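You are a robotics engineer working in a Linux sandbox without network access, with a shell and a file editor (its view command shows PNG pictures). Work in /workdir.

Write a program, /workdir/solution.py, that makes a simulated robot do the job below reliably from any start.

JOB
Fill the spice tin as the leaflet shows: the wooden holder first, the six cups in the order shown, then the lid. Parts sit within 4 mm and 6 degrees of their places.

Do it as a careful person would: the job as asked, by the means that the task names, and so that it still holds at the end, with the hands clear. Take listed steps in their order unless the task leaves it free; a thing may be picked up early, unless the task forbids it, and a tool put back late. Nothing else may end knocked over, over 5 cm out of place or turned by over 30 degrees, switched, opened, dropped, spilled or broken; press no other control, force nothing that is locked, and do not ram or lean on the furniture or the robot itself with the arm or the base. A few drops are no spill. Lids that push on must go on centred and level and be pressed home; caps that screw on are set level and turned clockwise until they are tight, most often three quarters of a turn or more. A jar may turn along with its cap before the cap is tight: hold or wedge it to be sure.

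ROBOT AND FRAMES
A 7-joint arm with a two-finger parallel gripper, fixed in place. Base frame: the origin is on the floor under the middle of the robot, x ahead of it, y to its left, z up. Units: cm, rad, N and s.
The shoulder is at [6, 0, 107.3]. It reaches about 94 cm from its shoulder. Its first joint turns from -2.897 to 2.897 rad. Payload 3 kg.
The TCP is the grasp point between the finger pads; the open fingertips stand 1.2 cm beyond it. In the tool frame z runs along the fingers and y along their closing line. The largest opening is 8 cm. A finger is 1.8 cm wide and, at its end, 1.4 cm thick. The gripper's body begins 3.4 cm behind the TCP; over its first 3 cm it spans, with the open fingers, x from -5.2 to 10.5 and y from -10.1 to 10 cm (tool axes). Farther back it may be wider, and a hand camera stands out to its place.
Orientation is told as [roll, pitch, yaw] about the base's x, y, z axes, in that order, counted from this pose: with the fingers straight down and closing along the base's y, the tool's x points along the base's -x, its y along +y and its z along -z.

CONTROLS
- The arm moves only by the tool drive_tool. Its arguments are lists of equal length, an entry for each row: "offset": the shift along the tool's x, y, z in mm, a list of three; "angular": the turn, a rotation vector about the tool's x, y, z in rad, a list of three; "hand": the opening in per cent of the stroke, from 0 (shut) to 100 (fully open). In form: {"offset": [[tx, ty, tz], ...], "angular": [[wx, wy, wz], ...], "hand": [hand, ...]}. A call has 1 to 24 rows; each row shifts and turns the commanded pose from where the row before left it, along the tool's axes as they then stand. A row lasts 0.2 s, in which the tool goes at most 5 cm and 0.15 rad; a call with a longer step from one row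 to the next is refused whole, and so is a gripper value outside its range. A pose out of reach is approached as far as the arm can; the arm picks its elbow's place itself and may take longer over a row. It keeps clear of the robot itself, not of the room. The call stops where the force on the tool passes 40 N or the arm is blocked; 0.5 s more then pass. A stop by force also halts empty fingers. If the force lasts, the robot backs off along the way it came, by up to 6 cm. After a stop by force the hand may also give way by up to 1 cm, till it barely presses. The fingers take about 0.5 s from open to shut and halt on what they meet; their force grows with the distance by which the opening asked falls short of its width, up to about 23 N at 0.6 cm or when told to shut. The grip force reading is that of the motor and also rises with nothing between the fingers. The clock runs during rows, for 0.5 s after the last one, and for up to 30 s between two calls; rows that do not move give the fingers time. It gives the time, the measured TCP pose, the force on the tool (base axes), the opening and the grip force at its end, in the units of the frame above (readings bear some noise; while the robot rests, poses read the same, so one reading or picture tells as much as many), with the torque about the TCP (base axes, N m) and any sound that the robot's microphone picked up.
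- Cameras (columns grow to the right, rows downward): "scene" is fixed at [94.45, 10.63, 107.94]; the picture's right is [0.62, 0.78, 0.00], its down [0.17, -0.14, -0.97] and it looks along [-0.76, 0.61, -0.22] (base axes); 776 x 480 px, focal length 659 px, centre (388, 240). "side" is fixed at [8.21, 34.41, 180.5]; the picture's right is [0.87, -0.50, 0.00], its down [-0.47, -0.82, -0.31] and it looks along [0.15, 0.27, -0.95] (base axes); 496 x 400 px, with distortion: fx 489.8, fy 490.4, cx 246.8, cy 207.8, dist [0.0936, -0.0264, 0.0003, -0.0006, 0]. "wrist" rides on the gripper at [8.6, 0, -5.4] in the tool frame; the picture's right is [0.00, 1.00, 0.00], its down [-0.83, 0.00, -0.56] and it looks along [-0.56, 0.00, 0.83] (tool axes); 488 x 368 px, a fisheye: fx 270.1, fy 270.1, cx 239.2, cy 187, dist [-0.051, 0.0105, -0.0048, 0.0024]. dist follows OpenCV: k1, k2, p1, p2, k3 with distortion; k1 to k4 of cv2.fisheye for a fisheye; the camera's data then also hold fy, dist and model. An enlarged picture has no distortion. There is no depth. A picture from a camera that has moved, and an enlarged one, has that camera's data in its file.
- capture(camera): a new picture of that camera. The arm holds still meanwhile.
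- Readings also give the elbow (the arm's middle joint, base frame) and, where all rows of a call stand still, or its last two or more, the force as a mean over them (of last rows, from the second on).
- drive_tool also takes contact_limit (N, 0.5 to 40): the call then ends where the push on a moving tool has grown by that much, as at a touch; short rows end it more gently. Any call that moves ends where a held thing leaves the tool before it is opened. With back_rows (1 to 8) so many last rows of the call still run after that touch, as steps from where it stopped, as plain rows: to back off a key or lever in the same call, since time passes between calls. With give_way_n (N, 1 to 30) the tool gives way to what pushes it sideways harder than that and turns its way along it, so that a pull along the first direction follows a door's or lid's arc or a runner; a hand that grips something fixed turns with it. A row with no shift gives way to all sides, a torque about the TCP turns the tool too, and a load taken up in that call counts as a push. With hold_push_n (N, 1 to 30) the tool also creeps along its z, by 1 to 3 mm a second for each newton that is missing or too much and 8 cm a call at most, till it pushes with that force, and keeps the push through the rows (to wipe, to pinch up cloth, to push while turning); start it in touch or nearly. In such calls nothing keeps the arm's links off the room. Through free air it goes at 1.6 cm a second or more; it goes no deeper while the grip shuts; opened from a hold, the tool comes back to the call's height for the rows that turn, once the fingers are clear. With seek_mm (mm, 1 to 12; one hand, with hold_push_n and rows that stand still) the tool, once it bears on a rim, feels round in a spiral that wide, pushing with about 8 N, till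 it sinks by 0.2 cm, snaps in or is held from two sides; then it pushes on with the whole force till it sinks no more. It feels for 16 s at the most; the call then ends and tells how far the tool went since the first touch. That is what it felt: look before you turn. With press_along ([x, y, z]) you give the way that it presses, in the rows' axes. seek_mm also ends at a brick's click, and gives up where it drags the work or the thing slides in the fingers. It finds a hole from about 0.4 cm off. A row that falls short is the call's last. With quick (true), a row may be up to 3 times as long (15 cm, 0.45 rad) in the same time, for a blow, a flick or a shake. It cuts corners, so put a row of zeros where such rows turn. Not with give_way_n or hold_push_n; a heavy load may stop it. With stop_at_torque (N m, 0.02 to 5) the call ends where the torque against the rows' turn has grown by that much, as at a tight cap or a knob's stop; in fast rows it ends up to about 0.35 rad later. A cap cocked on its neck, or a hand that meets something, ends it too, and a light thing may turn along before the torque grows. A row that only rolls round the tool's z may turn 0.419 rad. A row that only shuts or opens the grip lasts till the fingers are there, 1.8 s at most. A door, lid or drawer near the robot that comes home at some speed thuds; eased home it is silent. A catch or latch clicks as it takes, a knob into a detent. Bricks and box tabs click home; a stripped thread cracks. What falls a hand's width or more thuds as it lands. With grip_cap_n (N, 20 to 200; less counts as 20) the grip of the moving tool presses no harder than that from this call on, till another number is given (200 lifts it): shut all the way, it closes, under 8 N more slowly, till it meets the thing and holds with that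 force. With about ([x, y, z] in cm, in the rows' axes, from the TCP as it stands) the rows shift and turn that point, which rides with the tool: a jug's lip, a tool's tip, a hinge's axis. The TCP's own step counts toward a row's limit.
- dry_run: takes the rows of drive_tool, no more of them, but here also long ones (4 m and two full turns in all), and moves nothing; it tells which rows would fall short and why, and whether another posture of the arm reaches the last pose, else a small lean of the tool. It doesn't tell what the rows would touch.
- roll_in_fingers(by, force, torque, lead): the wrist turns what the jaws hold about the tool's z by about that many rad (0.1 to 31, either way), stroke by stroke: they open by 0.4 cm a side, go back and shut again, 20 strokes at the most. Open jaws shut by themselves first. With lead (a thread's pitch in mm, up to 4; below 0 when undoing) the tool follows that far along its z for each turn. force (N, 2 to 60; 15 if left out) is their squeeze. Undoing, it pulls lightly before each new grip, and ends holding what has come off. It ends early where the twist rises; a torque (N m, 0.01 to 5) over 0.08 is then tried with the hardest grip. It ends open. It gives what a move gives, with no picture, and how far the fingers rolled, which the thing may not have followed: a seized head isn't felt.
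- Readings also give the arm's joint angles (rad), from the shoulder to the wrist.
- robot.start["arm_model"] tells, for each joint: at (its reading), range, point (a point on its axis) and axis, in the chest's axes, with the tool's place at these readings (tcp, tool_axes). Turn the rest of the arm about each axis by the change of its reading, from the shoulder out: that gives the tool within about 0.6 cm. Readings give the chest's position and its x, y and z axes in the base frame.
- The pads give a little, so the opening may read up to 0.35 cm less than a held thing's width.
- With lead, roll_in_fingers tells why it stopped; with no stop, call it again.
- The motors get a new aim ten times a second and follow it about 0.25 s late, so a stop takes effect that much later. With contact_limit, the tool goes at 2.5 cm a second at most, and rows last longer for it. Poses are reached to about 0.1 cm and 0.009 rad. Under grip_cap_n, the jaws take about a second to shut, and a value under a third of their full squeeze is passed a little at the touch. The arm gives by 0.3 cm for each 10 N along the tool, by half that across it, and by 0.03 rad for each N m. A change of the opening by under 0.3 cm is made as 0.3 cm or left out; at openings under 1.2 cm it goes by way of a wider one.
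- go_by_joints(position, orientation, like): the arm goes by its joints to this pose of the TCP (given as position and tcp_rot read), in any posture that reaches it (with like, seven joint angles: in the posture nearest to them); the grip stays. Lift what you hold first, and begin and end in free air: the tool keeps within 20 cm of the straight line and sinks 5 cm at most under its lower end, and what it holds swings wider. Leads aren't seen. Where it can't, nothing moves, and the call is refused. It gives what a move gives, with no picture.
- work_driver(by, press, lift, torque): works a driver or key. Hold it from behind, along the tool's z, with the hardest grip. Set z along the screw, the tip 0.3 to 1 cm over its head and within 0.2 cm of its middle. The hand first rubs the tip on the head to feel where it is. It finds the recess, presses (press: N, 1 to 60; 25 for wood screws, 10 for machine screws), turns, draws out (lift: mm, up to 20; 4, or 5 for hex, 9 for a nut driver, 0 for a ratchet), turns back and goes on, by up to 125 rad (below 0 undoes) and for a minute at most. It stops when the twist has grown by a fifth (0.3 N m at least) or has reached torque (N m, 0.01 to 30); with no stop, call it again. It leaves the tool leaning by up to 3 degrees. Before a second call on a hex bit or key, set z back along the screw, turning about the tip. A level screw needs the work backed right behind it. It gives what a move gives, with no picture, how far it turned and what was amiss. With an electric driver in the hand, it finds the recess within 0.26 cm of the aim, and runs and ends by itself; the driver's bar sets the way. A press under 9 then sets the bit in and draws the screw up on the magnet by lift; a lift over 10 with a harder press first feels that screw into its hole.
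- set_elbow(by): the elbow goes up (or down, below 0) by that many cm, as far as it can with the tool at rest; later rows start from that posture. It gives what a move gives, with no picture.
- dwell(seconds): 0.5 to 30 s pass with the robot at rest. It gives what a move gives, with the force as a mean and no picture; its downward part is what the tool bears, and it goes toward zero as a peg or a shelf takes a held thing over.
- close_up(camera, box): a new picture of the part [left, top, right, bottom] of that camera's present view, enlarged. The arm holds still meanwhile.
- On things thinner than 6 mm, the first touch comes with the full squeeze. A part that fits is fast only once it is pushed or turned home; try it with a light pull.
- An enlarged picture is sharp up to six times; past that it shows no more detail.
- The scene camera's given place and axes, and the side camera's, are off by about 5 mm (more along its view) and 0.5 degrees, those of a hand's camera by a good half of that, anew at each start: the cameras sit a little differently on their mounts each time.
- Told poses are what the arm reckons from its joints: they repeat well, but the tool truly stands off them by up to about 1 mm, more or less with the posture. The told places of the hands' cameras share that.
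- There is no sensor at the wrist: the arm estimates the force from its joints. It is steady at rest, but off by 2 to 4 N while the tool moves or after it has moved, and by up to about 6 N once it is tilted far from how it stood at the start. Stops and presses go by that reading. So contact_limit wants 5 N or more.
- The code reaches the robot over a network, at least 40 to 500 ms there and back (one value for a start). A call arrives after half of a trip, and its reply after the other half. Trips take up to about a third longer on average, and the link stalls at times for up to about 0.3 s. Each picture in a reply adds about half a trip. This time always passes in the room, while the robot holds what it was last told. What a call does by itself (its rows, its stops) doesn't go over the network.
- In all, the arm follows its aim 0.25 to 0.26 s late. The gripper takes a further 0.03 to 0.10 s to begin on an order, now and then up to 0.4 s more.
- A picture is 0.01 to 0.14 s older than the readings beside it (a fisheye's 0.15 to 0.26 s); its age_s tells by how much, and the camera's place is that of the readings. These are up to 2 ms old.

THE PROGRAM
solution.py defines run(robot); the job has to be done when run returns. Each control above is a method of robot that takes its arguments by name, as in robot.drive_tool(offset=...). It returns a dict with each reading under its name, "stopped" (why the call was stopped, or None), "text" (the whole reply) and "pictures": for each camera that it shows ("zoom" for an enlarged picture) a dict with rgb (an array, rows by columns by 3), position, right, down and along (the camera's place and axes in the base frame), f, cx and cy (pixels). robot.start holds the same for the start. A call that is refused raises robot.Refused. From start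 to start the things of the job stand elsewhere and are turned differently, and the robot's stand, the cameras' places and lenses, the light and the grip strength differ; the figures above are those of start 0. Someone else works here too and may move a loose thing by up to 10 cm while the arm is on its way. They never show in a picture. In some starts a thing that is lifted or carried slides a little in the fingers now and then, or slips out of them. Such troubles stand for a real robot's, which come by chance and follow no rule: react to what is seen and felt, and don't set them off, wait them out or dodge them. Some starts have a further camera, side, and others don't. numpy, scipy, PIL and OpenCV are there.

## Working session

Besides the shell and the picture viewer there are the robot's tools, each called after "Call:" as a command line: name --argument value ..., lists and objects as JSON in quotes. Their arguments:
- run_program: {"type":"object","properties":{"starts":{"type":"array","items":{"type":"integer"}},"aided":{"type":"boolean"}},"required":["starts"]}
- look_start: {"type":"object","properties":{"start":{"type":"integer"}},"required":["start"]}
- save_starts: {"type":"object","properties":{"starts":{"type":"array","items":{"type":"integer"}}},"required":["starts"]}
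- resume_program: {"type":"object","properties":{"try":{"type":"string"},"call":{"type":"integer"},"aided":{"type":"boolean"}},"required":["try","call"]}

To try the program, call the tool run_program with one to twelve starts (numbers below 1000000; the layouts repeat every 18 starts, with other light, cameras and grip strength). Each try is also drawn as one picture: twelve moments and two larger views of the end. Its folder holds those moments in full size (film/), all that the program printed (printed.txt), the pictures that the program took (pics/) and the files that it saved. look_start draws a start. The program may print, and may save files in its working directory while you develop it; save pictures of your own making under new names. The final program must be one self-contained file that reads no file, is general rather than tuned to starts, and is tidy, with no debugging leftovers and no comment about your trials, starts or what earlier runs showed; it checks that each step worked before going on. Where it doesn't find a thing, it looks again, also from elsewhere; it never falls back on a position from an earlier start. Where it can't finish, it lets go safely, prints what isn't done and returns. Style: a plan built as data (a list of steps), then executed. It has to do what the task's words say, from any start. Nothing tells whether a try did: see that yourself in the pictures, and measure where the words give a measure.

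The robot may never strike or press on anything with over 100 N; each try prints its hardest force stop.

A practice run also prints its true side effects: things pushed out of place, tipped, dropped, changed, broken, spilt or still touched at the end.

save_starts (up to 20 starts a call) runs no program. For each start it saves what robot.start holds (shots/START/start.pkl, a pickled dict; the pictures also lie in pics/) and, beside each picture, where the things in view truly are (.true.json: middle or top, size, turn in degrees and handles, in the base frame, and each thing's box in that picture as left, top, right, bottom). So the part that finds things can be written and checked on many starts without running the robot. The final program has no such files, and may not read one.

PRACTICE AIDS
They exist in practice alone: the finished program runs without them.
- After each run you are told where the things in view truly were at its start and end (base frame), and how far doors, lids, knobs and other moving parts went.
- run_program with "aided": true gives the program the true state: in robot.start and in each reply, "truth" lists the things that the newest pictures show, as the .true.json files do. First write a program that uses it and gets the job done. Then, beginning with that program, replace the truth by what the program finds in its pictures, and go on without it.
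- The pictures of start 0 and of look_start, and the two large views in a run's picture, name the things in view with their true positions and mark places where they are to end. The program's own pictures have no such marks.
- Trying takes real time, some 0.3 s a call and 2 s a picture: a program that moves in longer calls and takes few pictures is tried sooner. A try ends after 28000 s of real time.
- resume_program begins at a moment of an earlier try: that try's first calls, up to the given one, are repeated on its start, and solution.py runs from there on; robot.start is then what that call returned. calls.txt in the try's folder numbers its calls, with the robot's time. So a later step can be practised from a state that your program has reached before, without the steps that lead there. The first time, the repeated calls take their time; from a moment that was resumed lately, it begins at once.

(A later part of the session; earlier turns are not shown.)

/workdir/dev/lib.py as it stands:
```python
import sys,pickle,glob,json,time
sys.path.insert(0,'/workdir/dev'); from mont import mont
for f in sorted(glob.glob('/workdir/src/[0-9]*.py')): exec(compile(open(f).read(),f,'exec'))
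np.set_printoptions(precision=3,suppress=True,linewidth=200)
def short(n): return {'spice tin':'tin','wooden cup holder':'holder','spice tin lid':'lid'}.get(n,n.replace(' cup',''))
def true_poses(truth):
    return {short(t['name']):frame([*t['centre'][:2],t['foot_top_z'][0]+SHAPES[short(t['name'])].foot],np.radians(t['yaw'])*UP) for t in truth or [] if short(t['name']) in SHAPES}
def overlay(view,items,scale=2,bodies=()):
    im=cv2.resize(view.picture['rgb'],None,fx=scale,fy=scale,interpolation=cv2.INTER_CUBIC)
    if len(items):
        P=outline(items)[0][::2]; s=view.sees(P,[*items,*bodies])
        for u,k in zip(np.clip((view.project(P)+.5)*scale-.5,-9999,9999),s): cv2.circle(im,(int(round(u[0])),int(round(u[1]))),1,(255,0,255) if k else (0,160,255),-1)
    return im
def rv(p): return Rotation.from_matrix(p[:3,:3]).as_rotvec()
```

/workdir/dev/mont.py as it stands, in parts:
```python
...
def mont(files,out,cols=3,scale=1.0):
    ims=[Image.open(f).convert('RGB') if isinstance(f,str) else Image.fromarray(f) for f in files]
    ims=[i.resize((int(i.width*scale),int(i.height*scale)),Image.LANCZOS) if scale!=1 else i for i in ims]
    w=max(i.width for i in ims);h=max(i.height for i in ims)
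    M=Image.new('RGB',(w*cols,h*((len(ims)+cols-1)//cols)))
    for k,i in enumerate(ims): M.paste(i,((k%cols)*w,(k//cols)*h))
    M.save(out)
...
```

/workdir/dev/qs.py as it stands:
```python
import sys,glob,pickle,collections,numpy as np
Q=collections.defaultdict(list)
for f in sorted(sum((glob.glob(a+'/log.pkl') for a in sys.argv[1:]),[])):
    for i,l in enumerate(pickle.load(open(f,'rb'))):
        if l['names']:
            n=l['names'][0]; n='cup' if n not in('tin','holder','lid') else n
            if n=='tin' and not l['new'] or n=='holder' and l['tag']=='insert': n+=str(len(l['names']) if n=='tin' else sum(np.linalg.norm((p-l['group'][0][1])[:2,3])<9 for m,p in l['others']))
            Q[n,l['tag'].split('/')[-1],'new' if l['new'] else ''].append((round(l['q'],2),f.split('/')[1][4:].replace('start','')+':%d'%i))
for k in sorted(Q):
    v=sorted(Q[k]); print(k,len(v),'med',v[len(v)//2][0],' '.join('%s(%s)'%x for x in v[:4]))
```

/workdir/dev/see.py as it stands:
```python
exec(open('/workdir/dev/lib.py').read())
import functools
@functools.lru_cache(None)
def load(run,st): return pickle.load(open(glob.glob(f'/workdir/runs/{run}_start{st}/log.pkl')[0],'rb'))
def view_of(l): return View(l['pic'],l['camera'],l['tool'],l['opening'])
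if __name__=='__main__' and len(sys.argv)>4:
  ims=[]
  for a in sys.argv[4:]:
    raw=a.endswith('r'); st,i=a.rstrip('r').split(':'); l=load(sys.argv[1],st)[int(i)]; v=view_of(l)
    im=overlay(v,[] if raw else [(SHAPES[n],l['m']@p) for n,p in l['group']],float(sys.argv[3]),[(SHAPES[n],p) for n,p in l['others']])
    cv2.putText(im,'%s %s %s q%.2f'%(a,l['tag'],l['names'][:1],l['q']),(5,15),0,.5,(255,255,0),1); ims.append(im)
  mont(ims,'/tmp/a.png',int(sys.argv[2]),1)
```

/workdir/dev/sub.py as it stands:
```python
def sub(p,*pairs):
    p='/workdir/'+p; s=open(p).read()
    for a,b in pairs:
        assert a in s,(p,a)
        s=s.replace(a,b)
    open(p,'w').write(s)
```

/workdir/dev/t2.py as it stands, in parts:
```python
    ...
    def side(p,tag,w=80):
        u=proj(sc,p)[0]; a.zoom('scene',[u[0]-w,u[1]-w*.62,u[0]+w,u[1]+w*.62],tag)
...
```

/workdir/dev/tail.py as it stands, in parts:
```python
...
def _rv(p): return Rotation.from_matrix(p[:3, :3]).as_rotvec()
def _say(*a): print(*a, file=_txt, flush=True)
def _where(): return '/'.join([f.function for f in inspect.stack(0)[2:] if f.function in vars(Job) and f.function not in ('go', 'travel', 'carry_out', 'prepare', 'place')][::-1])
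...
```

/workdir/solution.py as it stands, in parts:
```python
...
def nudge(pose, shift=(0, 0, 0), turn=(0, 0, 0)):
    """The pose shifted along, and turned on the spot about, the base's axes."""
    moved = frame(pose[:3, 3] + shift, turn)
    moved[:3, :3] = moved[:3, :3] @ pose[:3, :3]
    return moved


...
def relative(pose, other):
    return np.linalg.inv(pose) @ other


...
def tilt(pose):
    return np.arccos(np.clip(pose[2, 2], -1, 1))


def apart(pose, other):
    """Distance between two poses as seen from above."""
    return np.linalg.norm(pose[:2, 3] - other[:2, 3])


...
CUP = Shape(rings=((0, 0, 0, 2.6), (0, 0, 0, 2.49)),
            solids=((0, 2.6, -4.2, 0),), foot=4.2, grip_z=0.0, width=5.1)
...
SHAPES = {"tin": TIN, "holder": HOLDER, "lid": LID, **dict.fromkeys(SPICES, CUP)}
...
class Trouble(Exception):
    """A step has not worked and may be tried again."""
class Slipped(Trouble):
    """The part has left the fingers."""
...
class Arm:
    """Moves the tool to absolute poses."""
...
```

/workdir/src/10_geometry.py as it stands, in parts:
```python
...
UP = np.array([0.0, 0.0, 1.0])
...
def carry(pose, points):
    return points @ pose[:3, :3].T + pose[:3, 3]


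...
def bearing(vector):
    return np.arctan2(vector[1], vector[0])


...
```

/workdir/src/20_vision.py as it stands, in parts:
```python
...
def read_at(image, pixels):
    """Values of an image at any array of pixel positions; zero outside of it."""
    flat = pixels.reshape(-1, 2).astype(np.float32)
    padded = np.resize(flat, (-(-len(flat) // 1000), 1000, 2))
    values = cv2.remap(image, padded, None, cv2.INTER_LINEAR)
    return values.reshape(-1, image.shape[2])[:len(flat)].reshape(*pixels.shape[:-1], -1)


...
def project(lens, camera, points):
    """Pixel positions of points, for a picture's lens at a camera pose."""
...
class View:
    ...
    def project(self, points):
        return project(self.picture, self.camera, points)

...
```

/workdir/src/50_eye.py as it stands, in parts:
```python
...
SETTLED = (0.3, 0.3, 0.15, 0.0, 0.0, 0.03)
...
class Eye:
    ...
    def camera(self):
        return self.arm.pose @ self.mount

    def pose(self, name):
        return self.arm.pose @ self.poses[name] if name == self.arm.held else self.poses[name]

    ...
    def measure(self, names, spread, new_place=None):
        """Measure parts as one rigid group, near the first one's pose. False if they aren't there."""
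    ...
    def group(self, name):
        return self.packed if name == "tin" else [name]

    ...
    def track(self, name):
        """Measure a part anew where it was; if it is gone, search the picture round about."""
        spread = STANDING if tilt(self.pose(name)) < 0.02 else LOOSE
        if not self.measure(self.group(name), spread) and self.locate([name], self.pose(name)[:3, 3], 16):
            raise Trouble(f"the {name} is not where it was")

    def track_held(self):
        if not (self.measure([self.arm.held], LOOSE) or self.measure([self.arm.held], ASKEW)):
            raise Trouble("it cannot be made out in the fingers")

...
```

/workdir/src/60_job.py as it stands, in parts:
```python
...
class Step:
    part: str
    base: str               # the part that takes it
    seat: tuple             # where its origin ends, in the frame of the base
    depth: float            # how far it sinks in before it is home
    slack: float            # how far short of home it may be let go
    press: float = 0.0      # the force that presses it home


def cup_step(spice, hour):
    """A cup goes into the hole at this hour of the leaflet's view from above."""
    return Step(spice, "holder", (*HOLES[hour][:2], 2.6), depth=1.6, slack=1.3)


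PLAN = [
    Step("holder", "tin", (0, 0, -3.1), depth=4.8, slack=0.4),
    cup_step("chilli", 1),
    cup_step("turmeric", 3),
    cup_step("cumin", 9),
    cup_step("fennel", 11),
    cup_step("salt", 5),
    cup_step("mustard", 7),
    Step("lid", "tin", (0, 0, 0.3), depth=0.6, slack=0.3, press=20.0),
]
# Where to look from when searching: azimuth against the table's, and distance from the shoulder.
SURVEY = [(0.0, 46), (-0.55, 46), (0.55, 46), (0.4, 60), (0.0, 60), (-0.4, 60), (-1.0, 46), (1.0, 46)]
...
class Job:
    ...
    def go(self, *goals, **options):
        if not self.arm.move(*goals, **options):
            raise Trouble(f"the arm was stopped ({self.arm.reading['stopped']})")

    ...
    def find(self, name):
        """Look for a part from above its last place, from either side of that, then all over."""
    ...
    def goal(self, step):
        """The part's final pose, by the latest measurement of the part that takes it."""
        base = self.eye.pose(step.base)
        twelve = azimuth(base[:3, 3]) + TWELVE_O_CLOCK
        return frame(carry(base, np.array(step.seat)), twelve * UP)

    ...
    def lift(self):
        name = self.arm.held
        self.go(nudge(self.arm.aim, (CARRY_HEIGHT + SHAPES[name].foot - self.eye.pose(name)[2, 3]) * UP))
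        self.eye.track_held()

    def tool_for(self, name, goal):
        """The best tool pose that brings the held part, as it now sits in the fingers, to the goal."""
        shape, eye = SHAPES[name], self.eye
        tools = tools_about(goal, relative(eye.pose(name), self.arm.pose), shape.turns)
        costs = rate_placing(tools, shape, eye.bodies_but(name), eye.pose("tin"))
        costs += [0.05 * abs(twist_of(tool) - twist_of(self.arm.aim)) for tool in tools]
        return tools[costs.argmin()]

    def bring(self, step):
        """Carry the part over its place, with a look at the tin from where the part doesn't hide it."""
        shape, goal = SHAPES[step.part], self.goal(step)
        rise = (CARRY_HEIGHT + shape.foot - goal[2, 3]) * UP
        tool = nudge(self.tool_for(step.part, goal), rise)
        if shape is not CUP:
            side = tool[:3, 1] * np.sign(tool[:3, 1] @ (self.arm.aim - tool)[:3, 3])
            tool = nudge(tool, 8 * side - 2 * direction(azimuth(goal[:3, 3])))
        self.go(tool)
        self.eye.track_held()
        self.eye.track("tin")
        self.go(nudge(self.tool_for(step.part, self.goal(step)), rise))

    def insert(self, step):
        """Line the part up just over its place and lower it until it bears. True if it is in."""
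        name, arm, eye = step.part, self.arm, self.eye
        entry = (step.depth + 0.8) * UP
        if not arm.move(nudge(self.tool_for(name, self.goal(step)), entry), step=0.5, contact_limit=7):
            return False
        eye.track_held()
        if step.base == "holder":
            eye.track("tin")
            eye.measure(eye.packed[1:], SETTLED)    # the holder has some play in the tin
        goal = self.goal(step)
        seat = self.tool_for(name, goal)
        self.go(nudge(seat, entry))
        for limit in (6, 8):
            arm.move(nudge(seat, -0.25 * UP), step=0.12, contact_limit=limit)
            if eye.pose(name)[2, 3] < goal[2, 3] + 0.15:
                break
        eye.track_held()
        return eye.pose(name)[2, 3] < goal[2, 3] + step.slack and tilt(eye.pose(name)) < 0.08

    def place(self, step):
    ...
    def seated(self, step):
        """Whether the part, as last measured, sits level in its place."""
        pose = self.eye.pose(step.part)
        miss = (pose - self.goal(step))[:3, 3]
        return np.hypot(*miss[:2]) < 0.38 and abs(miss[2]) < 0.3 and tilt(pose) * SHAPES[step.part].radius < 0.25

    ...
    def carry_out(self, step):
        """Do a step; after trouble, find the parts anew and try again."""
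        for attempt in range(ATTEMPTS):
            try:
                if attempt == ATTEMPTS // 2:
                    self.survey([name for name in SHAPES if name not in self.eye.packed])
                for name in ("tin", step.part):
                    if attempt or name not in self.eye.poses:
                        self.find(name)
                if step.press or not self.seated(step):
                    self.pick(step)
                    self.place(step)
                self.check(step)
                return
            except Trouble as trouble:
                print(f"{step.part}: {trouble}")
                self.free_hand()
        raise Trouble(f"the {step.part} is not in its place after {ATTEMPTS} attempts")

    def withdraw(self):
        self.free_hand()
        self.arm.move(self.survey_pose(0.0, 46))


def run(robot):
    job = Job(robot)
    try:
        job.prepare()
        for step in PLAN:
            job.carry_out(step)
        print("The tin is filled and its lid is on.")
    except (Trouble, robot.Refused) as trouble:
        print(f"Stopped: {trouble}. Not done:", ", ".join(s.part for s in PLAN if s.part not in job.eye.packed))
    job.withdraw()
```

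```bash
cd /workdir && grep -n " tin" runs/010_start22/dev.txt | cut -c1-170 | sed 's/+[a-z+]*//' | head -8; grep -n -B12 -A3 TROUBLE runs/010_start34/dev.txt | cut -c1-230;  python dev/qs.py 'runs/010*' | cut -c1-150
```

```text
4:#1 survey tin OK q [0.95] at [17.9  71.31 78.92] d [ 0.01  0.22 -0.18] tilt [-0. -0.] yaw -0.0 f957 TRUE err [-0.1   0.01 -0.18] tilt 0
37:#19 bring tin OK q [0.95] at [18.23 71.36 79.  ] d [0.33 0.05 0.08] tilt [-0. -0.] yaw 0.0 f165 TRUE err [ 0.23  0.06 -0.1 ] tilt 0
49:#24 bring tin OK q [0.99] at [16.86 71.74 79.05] d [-1.37  0.38  0.04] tilt [-0. -0.] yaw -0.0 f167 TRUE err [ 0.06  0.04 -0.05] tilt 0
61:#28 check tin OK q [1.0] at [16.85 71.72 79.08] d [-0.01 -0.02  0.03] tilt [-0. -0.] yaw 0.0 f337 TRUE err [ 0.05  0.02 -0.02] tilt 0
75:#33 bring tin OK q [0.93] at [16.86 71.69 79.12] d [ 0.01 -0.03  0.04] tilt [-0. -0.] yaw -0.1 f270 TRUE err [ 0.06 -0.01  0.02] tilt 0
79:#35 insert tin OK q [0.85, 0.85, 0.85] at [16.9  71.71 79.05] d [ 0.03  0.02 -0.07] tilt [-0. -0.] yaw 0.1 f270 TRUE err [ 0.1   0.01 -0.05] tilt 0
89:#39 check tin OK q [0.94] at [16.85 71.68 79.08] d [-0.05 -0.03  0.03] tilt [-0. -0.] yaw -0.0 f270 TRUE err [ 0.05 -0.02 -0.02] tilt 0
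103:#44 bring tin OK q [0.94] at [16.85 71.7  79.11] d [-0.    0.03  0.02] tilt [-0. -0.] yaw 0.1 f270 TRUE err [0.05 0.   0.01] tilt 0
126-     mv insert t255 n26 {'contact_limit': 6} to [ 2.91 72.7  78.57] tw 1.57 lean 0.00 err [-0.02  0.02  0.32] 0.005 F [ 0.1 -1.8  1.1] op 5.15 j7 -1.36 stopped in row 24: the force on the tool changed by as much  
127-#54 insert cumi OK q [0.99] at [ 2.81 72.68 78.61] d [-0. -0. -0.] tilt [0.1 0.1] yaw 0.0 f598 TRUE err [0.11 0.08 0.01] tilt 0 inhand [-0.1   0.01 -0.04]
128-     mv let_go t257 n2  to [ 2.91 72.7  78.57] tw 1.57 lean 0.00 err [-0.  0.  0.] 0.002 F [ 0.1 -1.3  0.6] op 6.66 j7 -1.36  
129-     mv let_go t260 n7  to [ 2.88 72.73 80.54] tw 1.57 lean 0.00 err [-0.03  0.03 -0.03] 0.002 F [-0.1 -0.7  1.1] op 6.66 j7 -1.36  
130-     mv let_go t262 n6  to [ 2.89 72.7  88.57] tw 1.57 lean 0.00 err [-0.02 -0.    0.  ] 0.001 F [ 0.5 -1.8  1.9] op 6.66 j7 -1.38  
131-     mv let_go t264 n2  to [ 2.88 72.7  88.57] tw 1.57 lean 0.00 err [-0.02 -0.    0.  ] 0.001 F [ 0.5 -1.8  1.9] op 7.96 j7 -1.38  
132-#55 check cumi OK q [1.0] at [ 2.79 72.71 78.62] d [-0.02  0.03  0.08] tilt [ 0.2 -0.1] yaw -0.0 f1232 TRUE err [0.09 0.11 0.02] tilt 0
133-#56 check tin+hold+chil+turm OK q [0.94] at [ 8.98 73.42 79.11] d [-0.05  0.03 -0.  ] tilt [0. 0.] yaw 0.1 f270 TRUE err [0.08 0.12 0.01] tilt 0
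134-     mv pick t272 n22  to [30.27 52.15 86.35] tw -0.00 lean 0.06 err [-0.09 -0.12 -0.1 ] 0.006 F [-0.5  0.4  0.4] op 7.96 j7 0.02  
135-#57 pick fenn OK q [0.99] at [30.07 51.98 78.21] d [-0.07  0.17 -0.25] tilt [-0. -0.] yaw -0.0 f968 TRUE err [ 0.07 -0.02  0.01] tilt 0 inhand [0.69 0.11 8.12]
136-     mv pick t274 n3  to [30.19 52.28 82.19] tw -0.00 lean 0.05 err [-0.09 -0.16 -0.02] 0.003 F [-0.2 -0.8  0.6] op 7.45 j7 0.03  
137-     mv pick t278 n17 {'contact_limit': 7} to [30.23 52.35 79.41] tw -0.00 lean 0.05 err [-0.05 -0.09  1.2 ] 0.003 F [ 1.3 -2.1  4.7] op 7.45 j7 0.04 stopped in row 13: the force on the tool changed by as much  
138:TROUBLE the arm was stopped (stopped in row 13: the force on the tool changed by as much as was asked; the commanded pose now lies on the row's line, as far along as the tool got)
139-     mv free_hand t281 n13  to [30.24 52.36 88.48] tw -0.00 lean 0.05 err [ 0.01  0.01 -0.02] 0.002 F [0.  0.7 0.7] op 7.45 j7 0.03  
140-     mv free_hand t283 n2  to [30.23 52.35 88.46] tw -0.00 lean 0.05 err [-0.   -0.   -0.04] 0.002 F [0.  0.6 0.6] op 7.96 j7 0.03  
141-     mv find t284 n2  to [30.23 52.35 88.47] tw -0.00 lean 0.05 err [-0.   -0.   -0.02] 0.002 F [0.  0.6 0.6] op 7.96 j7 0.03  
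('cup', 'bring', '') 72 med 0.92 0.75(10:49) 0.75(25:71) 0.79(25:60) 0.8(10:78)
('cup', 'calibrate', '') 60 med 1.0 0.81(20:14) 0.96(20:13) 0.97(20:10) 0.97(20:11)
('cup', 'check', '') 72 med 1.0 0.78(25:77) 0.85(10:84) 0.86(20:77) 0.89(18:96)
('cup', 'find', 'new') 7 med 1.0 0.94(10:63) 0.99(15:84) 1.0(17:40) 1.0(18:36)
('cup', 'insert', '') 144 med 0.94 0.78(10:91) 0.8(10:51) 0.8(10:69) 0.82(10:29)
('cup', 'lift', '') 73 med 0.91 0.7(10:66) 0.76(10:59) 0.76(25:81) 0.77(25:37)
('cup', 'pick', '') 157 med 0.99 0.06(18:71) 0.06(31:47) 0.82(20:58) 0.84(20:25)
('cup', 'survey', 'new') 72 med 1.0 0.84(14:5) 0.84(26:6) 0.86(26:5) 0.89(17:5)
('holder', 'bring', '') 13 med 0.97 0.89(25:18) 0.92(10:18) 0.94(15:18) 0.94(22:18)
('holder', 'check', '') 12 med 0.97 0.9(15:22) 0.91(18:29) 0.93(10:22) 0.93(34:22)
('holder', 'find', 'new') 1 med 1.0 1.0(18:21)
('holder', 'lift', '') 14 med 0.97 0.91(10:17) 0.92(15:17) 0.92(25:17) 0.93(22:17)
('holder', 'pick', '') 26 med 1.0 0.95(10:16) 0.97(22:16) 0.97(25:16) 0.97(26:17)
('holder', 'survey', 'new') 12 med 1.0 0.98(34:2) 0.99(10:2) 0.99(15:2) 0.99(22:2)
('holder1', 'insert', '') 26 med 0.95 0.82(25:21) 0.83(18:28) 0.85(10:21) 0.86(15:21)
('holder2', 'insert', '') 72 med 0.92 0.68(10:93) 0.69(10:82) 0.78(20:31) 0.79(18:44)
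('lid', 'bring', '') 14 med 0.87 0.78(20:93) 0.79(10:100) 0.81(10:105) 0.82(15:99)
('lid', 'check', '') 12 med 0.93 0.84(10:109) 0.84(18:121) 0.88(25:97) 0.89(15:103)
('lid', 'find', 'new') 1 med 0.91 0.91(17:102)
('lid', 'insert', '') 28 med 0.86 0.74(20:95) 0.77(10:107) 0.77(20:96) 0.78(10:103)
('lid', 'lift', '') 15 med 0.9 0.83(23:92) 0.84(20:92) 0.84(25:92) 0.85(15:98)
('lid', 'pick', '') 26 med 0.9 0.78(23:91) 0.8(20:91) 0.8(31:96) 0.82(20:90)
('lid', 'survey', 'new') 12 med 0.86 0.73(10:3) 0.74(20:3) 0.78(14:3) 0.84(25:3)
('tin', 'find', 'new') 9 med 0.96 0.93(10:61) 0.93(18:34) 0.94(15:82) 0.96(18:73)
('tin', 'survey', 'new') 13 med 0.92 0.42(26:1) 0.86(25:1) 0.87(15:1) 0.87(18:1)
('tin1', 'bring', '') 13 med 0.88 0.75(34:19) 0.8(20:19) 0.81(14:19) 0.84(15:19)
('tin1', 'check', '') 12 med 0.88 0.85(25:23) 0.85(34:23) 0.87(18:30) 0.88(10:23)
('tin2', 'bring', '') 12 med 0.91 0.87(18:41) 0.88(25:28) 0.89(20:28) 0.89(26:29)
('tin2', 'check', '') 12 med 0.93 0.87(20:34) 0.89(18:47) 0.9(25:34) 0.91(10:34)
('tin2', 'insert', '') 12 med 0.81 0.7(20:30) 0.76(10:30) 0.77(25:30) 0.79(26:31)
('tin3', 'bring', '') 12 med 0.94 0.81(10:39) 0.86(23:39) 0.9(20:39) 0.9(26:40)
('tin3', 'check', '') 12 med 0.97 0.79(10:45) 0.88(25:45) 0.91(15:45) 0.95(26:46)
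('tin3', 'insert', '') 12 med 0.91 0.82(10:41) 0.84(18:54) 0.84(25:41) 0.89(15:41)
('tin4', 'bring', '') 12 med 0.95 0.83(10:50) 0.89(25:50) 0.91(18:63) 0.91(26:51)
('tin4', 'check', '') 12 med 0.94 0.89(10:56) 0.91(25:56) 0.91(26:57) 0.93(18:69)
('tin4', 'insert', '') 12 med 0.89 0.82(10:52) 0.84(18:65) 0.84(20:52) 0.87(25:52)
('tin5', 'bring', '') 12 med 0.96 0.74(10:68) 0.8(25:61) 0.88(18:80) 0.91(20:61)
('tin5', 'check', '') 12 med 0.97 0.68(10:74) 0.87(25:67) 0.93(18:86) 0.95(15:67)
('tin5', 'insert', '') 12 med 0.9 0.84(10:70) 0.85(20:63) 0.86(25:63) 0.87(15:63)
('tin6', 'bring', '') 12 med 0.91 0.8(25:72) 0.82(10:79) 0.86(22:77) 0.88(18:91)
('tin6', 'check', '') 12 med 0.93 0.74(10:85) 0.89(25:78) 0.91(18:97) 0.92(15:78)
('tin6', 'insert', '') 12 med 0.91 0.72(10:81) 0.82(25:74) 0.88(22:79) 0.9(15:74)
('tin7', 'bring', '') 12 med 0.9 0.69(10:90) 0.79(25:83) 0.87(26:84) 0.88(18:102)
('tin7', 'check', '') 12 med 0.91 0.75(10:96) 0.81(25:89) 0.85(15:95) 0.87(18:108)
('tin7', 'insert', '') 12 med 0.84 0.64(10:92) 0.73(25:85) 0.82(15:91) 0.84(18:104)
('tin8', 'bring', '') 14 med 0.92 0.82(10:101) 0.86(10:106) 0.86(25:94) 0.88(18:113)
```

```bash
cd /workdir && sed -n 34,62p runs/010_start22/dev.txt | cut -c1-230; sed -n 142,152p runs/010_start34/dev.txt | cut -c1-200; for d in runs/010*; do grep -h "bring tin OK\|insert hold OK" $d/dev.txt | head -2 | grep -o "TRUE err [^t]*\|f[0-9]* " | tr '\n' ' '; echo; done
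```

```text
#17 lift hold OK q [0.93] at [-10.58  68.24  82.44] d [ 0.02 -0.01 -0.  ] tilt [0.1 0. ] yaw 0.1 f270 TRUE err [0.02 0.04 0.04] tilt 0 inhand [-0.04  0.01  1.94]
     mv bring t59 n11  to [11.03 73.82 84.36] tw -0.53 lean 0.01 err [ 0.06 -0.03 -0.05] 0.006 F [ 0.1  0.6 -0.7] op 2.51 j7 0.41  
#18 bring hold OK q [0.94] at [11.06 73.87 82.42] d [-0.  0.  0.] tilt [-0.2 -0.3] yaw 0.0 f270 TRUE err [-0.04 -0.03  0.12] tilt 0 inhand [-0.04  0.01  1.94]
#19 bring tin OK q [0.95] at [18.23 71.36 79.  ] d [0.33 0.05 0.08] tilt [-0. -0.] yaw 0.0 f165 TRUE err [ 0.23  0.06 -0.1 ] tilt 0
     mv bring t62 n6  to [18.27 71.26 84.54] tw -0.44 lean 0.00 err [ 0.06 -0.06  0.02] 0.003 F [ 0.9 -0.3 -2.6] op 2.51 j7 0.30  
     mv insert t64 n6 {'contact_limit': 7} to [18.25 71.29 83.39] tw -0.44 lean 0.00 err [ 0.04 -0.03 -0.05] 0.003 F [ 0.1 -0.1 -2. ] op 2.51 j7 0.29  
#20 insert hold OK q [0.95] at [18.27 71.33 81.45] d [ 0.  0. -0.] tilt [ 0.2 -0. ] yaw -0.0 f270 TRUE err [-0.03  0.03  0.05] tilt 0 inhand [-0.04  0.01  1.94]
     mv insert t65 n2  to [18.25 71.29 83.4 ] tw -0.44 lean 0.00 err [ 0.05 -0.03 -0.04] 0.004 F [ 0.1 -0.1 -2. ] op 2.51 j7 0.29  
     mv insert t69 n52 {'contact_limit': 6} to [18.12 71.32 81.9 ] tw -0.44 lean 0.00 err [-0.08 -0.    4.31] 0.002 F [-1.3  0.3  0.4] op 2.5 j7 0.29 stopped in row 16: the force on the tool changed by as much  
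     mv insert t72 n39 {'contact_limit': 8} to [18.18 71.32 80.88] tw -0.44 lean 0.00 err [-0.02 -0.    3.29] 0.002 F [-2.4 -0.5  0.2] op 2.51 j7 0.29 stopped in row 13: the force on the tool changed by as much  
#21 insert hold OK q [0.53, 0.3, 0.94] at [18.64 71.72 79.04] d [0.43 0.36 0.1 ] tilt [-14.5 -12.2] yaw -2.4 f270 TRUE err [0.14 0.12 4.34] tilt 19 inhand [-0.58 -0.14  1.84]
     mv lift t75 n3  to [18.28 71.32 84.3 ] tw -0.44 lean 0.00 err [ 0.1  -0.   -0.04] 0.004 F [ 1.7 -0.1 -1.7] op 2.51 j7 0.30  
#22 lift hold OK q [0.96] at [18.73 71.72 82.45] d [-0.01  0.01 -0.01] tilt [-14.  -12.3] yaw -0.1 f270 TRUE err [0.13 0.12 4.25] tilt 19 inhand [-0.59 -0.13  1.85]
     mv bring t77 n7  to [11.27 73.73 84.99] tw -0.50 lean -0.32 err [ 0.04 -0.02 -0.06] 0.004 F [ 0.   0.7 -3.2] op 2.51 j7 0.34  
#23 bring hold OK q [0.98] at [11.27 73.75 83.04] d [ 0.03  0.04 -0.  ] tilt [-1.1 -1.1] yaw -0.2 f270 TRUE err [-0.03  0.05  0.34] tilt 2 inhand [-0.64 -0.14  1.84]
#24 bring tin OK q [0.99] at [16.86 71.74 79.05] d [-1.37  0.38  0.04] tilt [-0. -0.] yaw -0.0 f167 TRUE err [ 0.06  0.04 -0.05] tilt 0
     mv bring t81 n12  to [16.89 71.7  84.52] tw -1.45 lean -0.35 err [-0.   -0.02  0.02] 0.003 F [-0.6  2.2 -3.3] op 2.51 j7 0.99  
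     mv insert t83 n6 {'contact_limit': 7} to [16.95 71.72 83.5 ] tw -1.45 lean -0.35 err [ 0.06 -0.    0.  ] 0.003 F [-0.1 -0.3 -1.4] op 2.51 j7 0.98  
#25 insert hold OK q [0.98] at [16.92 71.73 81.54] d [ 0. -0. -0.] tilt [-0.   0.1] yaw 0.0 f270 TRUE err [0.02 0.03 0.04] tilt 0 inhand [-0.64 -0.14  1.84]
     mv insert t84 n2  to [16.95 71.72 83.5 ] tw -1.45 lean -0.35 err [ 0.06 -0.01 -0.  ] 0.001 F [-0.2 -0.4 -1.4] op 2.51 j7 0.98  
     mv insert t97 n52 {'contact_limit': 6} to [16.96 71.72 77.93] tw -1.45 lean -0.35 err [ 0.07 -0.01  0.28] 0.001 F [-1.   0.2 -2.5] op 2.51 j7 0.96 stopped in row 4: the force on the tool changed by as much a 
#26 insert hold OK q [0.97] at [16.92 71.74 75.98] d [-0.01  0.01  0.01] tilt [ 0.2 -0.2] yaw -0.1 f270 TRUE err [ 0.02  0.04 -0.02] tilt 0 inhand [-0.63 -0.13  1.84]
     mv let_go t98 n2  to [16.96 71.71 77.93] tw -1.45 lean -0.35 err [ 0.   -0.01  0.  ] 0.000 F [-1.1  0.  -2. ] op 3.9 j7 0.96  
     mv let_go t101 n7  to [16.96 71.74 79.91] tw -1.45 lean -0.35 err [ 0.    0.02 -0.02] 0.000 F [ 0.3  0.9 -2.9] op 3.9 j7 0.97  
     mv let_go t102 n6  to [16.94 71.79 87.95] tw -1.45 lean -0.35 err [-0.02  0.07  0.02] 0.000 F [ 0.3  0.4 -1.7] op 3.9 j7 1.03  
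     mv let_go t104 n2  to [16.94 71.8  87.96] tw -1.45 lean -0.35 err [-0.02  0.07  0.03] 0.000 F [ 0.4  0.4 -1.7] op 7.97 j7 1.03  
#27 check hold OK q [0.99] at [16.89 71.77 76.01] d [-0.03  0.04  0.07] tilt [ 0.1 -0.1] yaw -0.0 f453 TRUE err [-0.01  0.07  0.01] tilt 0
#28 check tin OK q [1.0] at [16.85 71.72 79.08] d [-0.01 -0.02  0.03] tilt [-0. -0.] yaw 0.0 f337 TRUE err [ 0.05  0.02 -0.02] tilt 0
     mv pick t109 n21  to [-7.9  48.35 86.05] tw -0.02 lean 0.00 err [0.01 0.05 0.03] 0.002 F [ 0.9 -0.6 -0.5] op 7.97 j7 0.01  
     mv find t288 n15  to [ 9.01 73.5  93.92] tw -0.00 lean -0.10 err [ 0.03  0.08 -0.08] 0.002 F [-0.6  0.   1.1] op 7.96 j7 0.07  
#58 find WIDE
#59 find tin+hold+chil+turm+cumi OK q [0.96] at [ 8.99 73.39 79.06] d [ 0.01 -0.03 -0.04] tilt [-0.  0.] yaw 0.1 f390 TRUE err [ 0.09  0.09 -0.04] tilt 0
     mv find t291 n2  to [ 9.03 73.51 93.94] tw -0.00 lean -0.10 err [ 0.05  0.07 -0.05] 0.004 F [-0.6  0.   1.2] op 7.96 j7 0.07  
     mv find t295 n15  to [30.14 52.02 93.98] tw -0.00 lean -0.10 err [ 0.07  0.04 -0.02] 0.002 F [1.4 0.  2.4] op 7.96 j7 0.02  
#60 find WIDE
#61 find fenn OK q [1.0] at [25.68 57.85 78.22] d [-0.04  0.16  0.02] tilt [-0. -0.] yaw -0.0 f1628 TRUE err [0.18 0.05 0.02] tilt 0
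     mv pick t300 n8  to [25.81 58.37 86.21] tw -0.03 lean 0.05 err [-0.04  0.05 -0.01] 0.008 F [-0.5 -0.4  0.9] op 7.96 j7 0.07  
#62 pick fenn OK q [1.0] at [25.6  57.87 78.23] d [-0.08  0.02  0.  ] tilt [-0. -0.] yaw 0.0 f973 TRUE err [0.1  0.07 0.03] tilt 0 inhand [0.9  0.02 7.95]
     mv pick t302 n3  to [25.83 58.33 82.25] tw -0.03 lean 0.05 err [ 0.06 -0.01  0.02] 0.008 F [-0.1 -1.4  2.8] op 7.45 j7 0.08  
     mv pick t307 n17 {'contact_limit': 7} to [25.81 58.38 78.21] tw -0.03 lean 0.05 err [ 0.04  0.04 -0.02] 0.008 F [ 1.6 -0.8  0.5] op 7.45 j7 0.09  
f157  TRUE err [0.07 0.06 0.03]  f270  TRUE err [0.04 0.03 0.08]  
f259  TRUE err [0.08 0.06 0.11]  f270  TRUE err [-0.03 -0.06  0.07]  
f256  TRUE err [0.18 0.09 0.03]  f270  TRUE err [ 0.01 -0.02  0.08]  
f250  TRUE err [ 0.03  0.11 -0.  ]  f270  TRUE err [-0.01  0.01 -0.01]  
f259  TRUE err [ 0.21 -0.06  0.19]  f270  TRUE err [0.09 0.05 0.24]  
f262  TRUE err [ 0.11  0.05 -0.04]  f270  TRUE err [ 0.02 -0.07  0.01]  
f165  TRUE err [ 0.23  0.06 -0.1 ]  f270  TRUE err [-0.03  0.03  0.05]  
f256  TRUE err [0.06 0.03 0.23]  f270  TRUE err [-0.07 -0.06  0.22]  
f247  TRUE err [ 0.18 -0.05 -0.08]  f270  TRUE err [ 0.07 -0.04 -0.04]  
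f191  TRUE err [ 0.3  -0.03 -0.13]  f270  TRUE err [0.06 0.   0.06]  
f255  TRUE err [ 0.05 -0.05 -0.01]  f270  TRUE err [ 0.    0.03 -0.01]  
f248  TRUE err [0.05 0.11 0.18]  f270  TRUE err [0.02 0.06 0.07]  
```

```bash
cd /workdir && cat > dev/e1.py <<'E'
import sys,glob,re,numpy as np
np.set_printoptions(precision=2,suppress=True)
def err(l): return np.array([float(x) for x in re.search(r'TRUE err \[(.*?)\]',l).group(1).split()])
for f in sorted(sum((glob.glob(a+'/dev.txt') for a in sys.argv[1:]),[])):
    L=[l for l in open(f) if 'TRUE err' in l and ' OK ' in l]
    g=lambda p:np.array([err(l) for l in L if re.search(p,l)])
    held=g(r'insert (hold OK|lid|chil|turm|cumi|fenn|salt|must)'); h=held.mean(0)
    print(f[5:-8],'held',h,held.std(0),*[f'{n} {(g(p)-h)[:2,:2].round(2).tolist()}' for n,p in (('find','find tin'),('check','check tin OK'),('bring','bring tin OK')) if len(g(p))])
E
python dev/e1.py 'runs/009*' 'runs/010*'
```

```text
009_start0 held [-0.01  0.04  0.08] [0.03 0.03 0.03] find [[0.01, 0.03], [0.01, 0.03]] check [[0.04, 0.05]] bring [[0.15, 0.02]]
009_start1 held [ 0.01  0.   -0.02] [0.03 0.03 0.03] find [[0.02, -0.03], [-0.01, -0.0]] check [[0.01, 0.09]] bring [[0.06, 0.09]]
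009_start10 held [0.04 0.   0.02] [0.05 0.04 0.03] find [[-0.06, 0.09], [-0.07, 0.11]] check [[-0.05, 0.11]] bring [[0.05, 0.11]]
009_start11 held [ 0.04 -0.03 -0.06] [0.03 0.04 0.04] find [[0.01, 0.06]] check [[0.02, 0.07]] bring [[0.05, 0.08]]
009_start12 held [-0.03 -0.01 -0.1 ] [0.04 0.05 0.04] find [[0.09, 0.09]] check [[0.09, 0.04]] bring [[-0.01, 0.09]]
009_start13 held [-0.02  0.02  0.03] [0.04 0.04 0.03] find [[-0.0, 0.07], [-0.0, 0.05]] check [[-0.0, 0.02]] bring [[0.17, -0.05]]
009_start2 held [-0.02  0.01 -0.01] [0.05 0.04 0.04] find [[-0.05, 0.1]] check [[0.01, 0.06]] bring [[0.12, 0.02]]
009_start3 held [-0.13  0.03  0.2 ] [0.04 0.05 0.04] check [[-0.04, 0.03]] bring [[0.04, 0.08]]
009_start4 held [ 0.05 -0.03 -0.05] [0.02 0.03 0.02] find [[0.03, 0.08], [0.03, -0.05]] check [[0.04, 0.11]] bring [[0.22, 0.18]]
009_start5 held [ 0.01 -0.01 -0.01] [0.04 0.04 0.03] find [[0.07, 0.12], [0.04, 0.03]] check [[0.08, 0.12]] bring [[0.06, 0.14]]
009_start6 held [-0.05  0.02  0.11] [0.05 0.03 0.03] find [[0.03, 0.04], [0.07, 0.05]] check [[0.04, 0.05]] bring [[0.07, 0.05]]
009_start7 held [ 0.01 -0.09 -0.1 ] [0.04 0.03 0.05] find [[0.02, 0.07], [0.0, 0.11]] check [[0.06, 0.1]] bring [[0.13, 0.05]]
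010_start10 held [0.02 0.01 0.07] [0.03 0.04 0.08] find [[-0.03, 0.11]] check [[-0.02, 0.07]] bring [[0.05, 0.05]]
010_start14 held [0.05 0.   0.04] [0.04 0.04 0.02] check [[-0.02, 0.06]] bring [[0.03, 0.06]]
010_start15 held [0.02 0.02 0.07] [0.04 0.03 0.03] find [[-0.01, 0.03]] check [[-0.0, 0.04]] bring [[0.16, 0.07]]
010_start17 held [ 0.   -0.02 -0.01] [0.03 0.03 0.03] find [[-0.09, 0.05], [-0.12, 0.08]] check [[-0.09, 0.06]] bring [[0.03, 0.13]]
010_start18 held [ 0.09 -0.01  0.26] [0.05 0.05 0.08] find [[-0.03, 0.0], [-0.06, 0.0]] check [[0.01, 0.03]] bring [[0.12, -0.05]]
010_start20 held [ 0.02 -0.01 -0.02] [0.02 0.03 0.03] check [[-0.04, 0.03]] bring [[0.09, 0.06]]
010_start22 held [0.   0.03 0.24] [0.05 0.03 0.97] check [[0.05, -0.01]] bring [[0.23, 0.03], [0.06, 0.01]]
010_start23 held [-0.04 -0.03  0.13] [0.03 0.04 0.04] check [[0.05, 0.1]] bring [[0.1, 0.06]]
010_start25 held [ 0.03 -0.03 -0.05] [0.04 0.05 0.02] check [[0.06, 0.04]] bring [[0.15, -0.02]]
010_start26 held [ 0.02  0.03 -0.01] [0.06 0.04 0.04] check [[0.02, 0.04]] bring [[0.28, -0.06]]
010_start31 held [ 0.02 -0.01 -0.  ] [0.04 0.03 0.02] find [[0.05, 0.06]] check [[0.01, 0.0]] bring [[0.03, -0.04]]
010_start34 held [0.07 0.04 0.02] [0.04 0.04 0.03] find [[0.02, 0.05]] check [[0.04, 0.07]] bring [[-0.02, 0.07]]
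```

```bash
cd /workdir && cat > dev/r3.py <<'E'
exec(open('/workdir/dev/see.py').read().split("if __name__")[0])
ims=[]
for run,st,i in (('010',22,19),('010',26,None),('010',22,28),('010',17,None)):
    L=load(run,st); l=L[i] if i else next(l for l in L if l['tag']==('bring' if st==26 else 'find') and l['names'][:1]==['tin']); v=view_of(l); p=l['m']@l['group'][0][1]
    a=np.linspace(0,2*np.pi,1200,endpoint=False)+bearing((v.camera-p)[:3,3]); off=np.linspace(-1,1,110)
    S=np.stack([np.cos(a),np.sin(a),0*a],-1); P=carry(p,9.88*S); T=np.cross(UP,S); ray=P-v.camera[:3,3]; X=np.cross(ray,T); X/=np.linalg.norm(X,axis=1)[:,None]; X*=np.sign((X*S).sum(1))[:,None]
    im=read_at(v.image,v.project(P[None]+off[:,None,None]*X[None])); im=np.clip(im*1.3,0,255).astype(np.uint8)
    for r in (9.755,10.0):
        o=((carry(p,r*S)-P)*X).sum(1)
        for k in range(0,1200,12): im[int(round((o[k]+1)*54.5)),k:k+2]=(255,0,255)
    ims.append(im)
mont(ims,'/tmp/a.png',1,1.2)
E
python dev/r3.py
```

```text
(no output)
```

View /tmp/a.png

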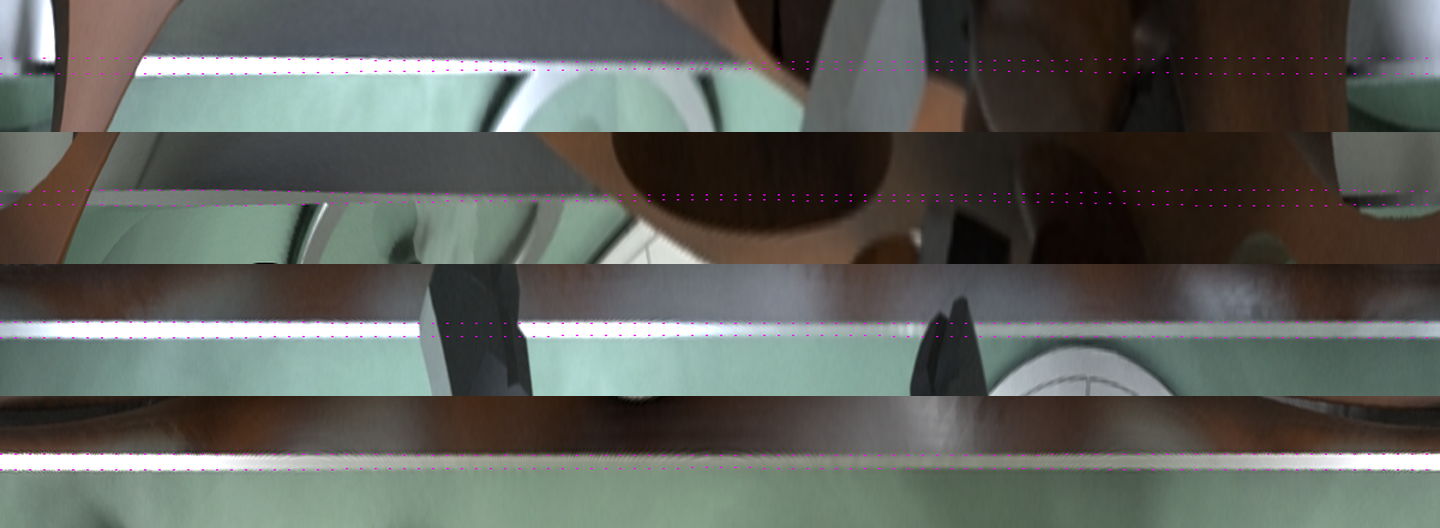

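```bash
cd /workdir && python - <<'E'
import sys; sys.path.insert(0,'dev')
from sub import sub
sub('src/50_eye.py',
('''    def track_held(self):
''','''    def confirm(self, name):
        """See that a part has not moved, but keep its pose as it was measured from a better side."""
        poses = dict(self.poses)
        there = self.measure(self.group(name), SETTLED) and apart(poses[name], self.poses[name]) < 0.35
        self.poses = poses
        if not there:
            raise Trouble(f"the {name} is not where it was")

    def track_held(self):
'''))
sub('src/60_job.py',
('''    press: float = 0.0      # the force that presses it home
''','''    press: float = 0.0      # the force that presses it home
    covers: tuple = ()      # earlier steps that have to hold still before this one hides them
'''),
('''PLAN = [
    Step("holder", "tin", (0, 0, -3.1), depth=4.8, slack=0.4),
    cup_step("chilli", 1),
    cup_step("turmeric", 3),
    cup_step("cumin", 9),
    cup_step("fennel", 11),
    cup_step("salt", 5),
    cup_step("mustard", 7),
    Step("lid", "tin", (0, 0, 0.3), depth=0.6, slack=0.3, press=20.0),
]
''','''CUP_STEPS = (
    cup_step("chilli", 1),
    cup_step("turmeric", 3),
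    cup_step("cumin", 9),
    cup_step("fennel", 11),
    cup_step("salt", 5),
    cup_step("mustard", 7),
)
PLAN = [
    Step("holder", "tin", (0, 0, -3.1), depth=4.8, slack=0.4),
    *CUP_STEPS,
    Step("lid", "tin", (0, 0, 0.3), depth=0.6, slack=0.3, press=20.0, covers=CUP_STEPS),
]
'''),
('''        self.eye.track_held()
        self.eye.track("tin")
        self.go(nudge(self.tool_for(step.part, self.goal(step)), rise))
''','''        self.eye.track_held()
        if shape is CUP:
            self.eye.track("tin")
        else:
            self.eye.confirm("tin")
        self.go(nudge(self.tool_for(step.part, self.goal(step)), rise))
'''),
('''            eye.track("tin")
            eye.measure(eye.packed[1:], SETTLED)    # the holder has some play in the tin
''','''            eye.measure(eye.packed, SETTLED)
            eye.measure(eye.packed[1:], SETTLED)    # the holder has some play in the tin
'''),
('''            if eye.pose(name)[2, 3] < goal[2, 3] + 0.15:
                break
        eye.track_held()
        return eye.pose(name)[2, 3] < goal[2, 3] + step.slack and tilt(eye.pose(name)) < 0.08
''','''            eye.track_held()
            short, level = (eye.pose(name) - goal)[2, 3], tilt(eye.pose(name)) < 0.08
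            if short < 0.15 or not level:
                break
        return level and short < step.slack
'''),
('''                for name in ("tin", step.part):
                    if attempt or name not in self.eye.poses:
                        self.find(name)
''','''                if attempt or step.base == "tin":
                    self.find("tin")
                    self.eye.measure(["tin"], SETTLED)
                if attempt or step.part not in self.eye.poses:
                    self.find(step.part)
'''),
('''    def withdraw(self):
''','''    def review(self, steps):
        """Look at packed parts again from above, and mend any step that no longer holds."""
        self.find("tin")
        for step in [s for s in steps if not (self.eye.measure([s.part], SETTLED) and self.seated(s))]:
            self.eye.packed.remove(step.part)
            self.carry_out(step)

    def withdraw(self):
'''),
('''            job.carry_out(step)
''','''            if step.covers:
                job.review(step.covers)
            job.carry_out(step)
'''))
E
cat > dev/inject.py <<'E'

# ======== fault injection (development only)
import os, re
_START = int((re.findall(r'start(\d+)', os.getcwd()) or [-1])[-1]); _say('cwd', os.getcwd())
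_FAULTS = %s
_todo = list(_FAULTS[_START %% len(_FAULTS)]) if _START >= 0 else [f for g in _FAULTS[:1] for f in g]
_drive2 = Arm.drive; _JOB = []
_init = Job.__init__
def _i(self, robot): _init(self, robot); _JOB.append(self)
Job.__init__ = _i
def _d2(self, poses, **o):
    w = _where()
    for f in list(_todo):
        kind, part, tag, arg = f
        if self.held == part and w == tag and len(poses) > 2:
            _todo.remove(f); _say('INJECT', f); print('INJECT', f)
            if kind == 'slip':
                poses = poses[:max(2, int(len(poses) * arg))]
                if len(poses) > 22: _drive2(self, poses[:-22], **o); poses = poses[-22:]
                steps = [relative(a, b) for a, b in zip([self.aim] + poses, poses)]
                hand = [0.0] * (len(steps) - 2) + [100 * min(8, SHAPES[part].width + 1.5) / 8] * 2
                self.reading = self.robot.drive_tool(offset=[(10 * s[:3, 3]).tolist() for s in steps], angular=[_rv(s).tolist() for s in steps], hand=hand)
                self.aim = self.pose
                raise Slipped('injected slip')
            if kind == 'tin':
                e = _JOB[0].eye
                for n in e.packed: e.poses[n] = nudge(e.poses[n], arg)
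    return _drive2(self, poses, **o)
Arm.drive = _d2
E
cat > build.sh <<'E'
#!/bin/sh
cd /workdir
if [ "$1" = final ]; then cat src/[0-9]*.py > solution.py; else cat src/[0-9]*.py dev/tail.py > solution.py; fi
if [ "$1" = inject ]; then python -c "print(open('dev/inject.py').read() % open('dev/faults.txt').read())" >> solution.py; fi
python -c "import ast;ast.parse(open('solution.py').read())" && wc -l solution.py
E
cat > dev/faults.txt <<'E'
[[('slip','holder','bring',0.6),('slip','turmeric','bring',0.4),('tin','cumin','bring',(6,-4,0)),('slip','salt','insert',0.1),('slip','lid','bring',0.6)],
 [('tin','holder','bring',(3,2,0)),('slip','chilli','bring',0.9),('slip','fennel','bring',0.6),('tin','salt','insert',(1.5,1,0)),('slip','lid','insert',0.1)],
 [('slip','holder','insert',0.1),('slip','cumin','bring',0.75),('tin','mustard','bring',(-7,6,0)),('tin','lid','insert',(1,0.5,0))],
 [('slip','holder','bring',1.0),('slip','mustard','bring',0.85),('slip','lid','bring',1.0)]]
E
./build.sh inject
```

```text
1135 solution.py
```

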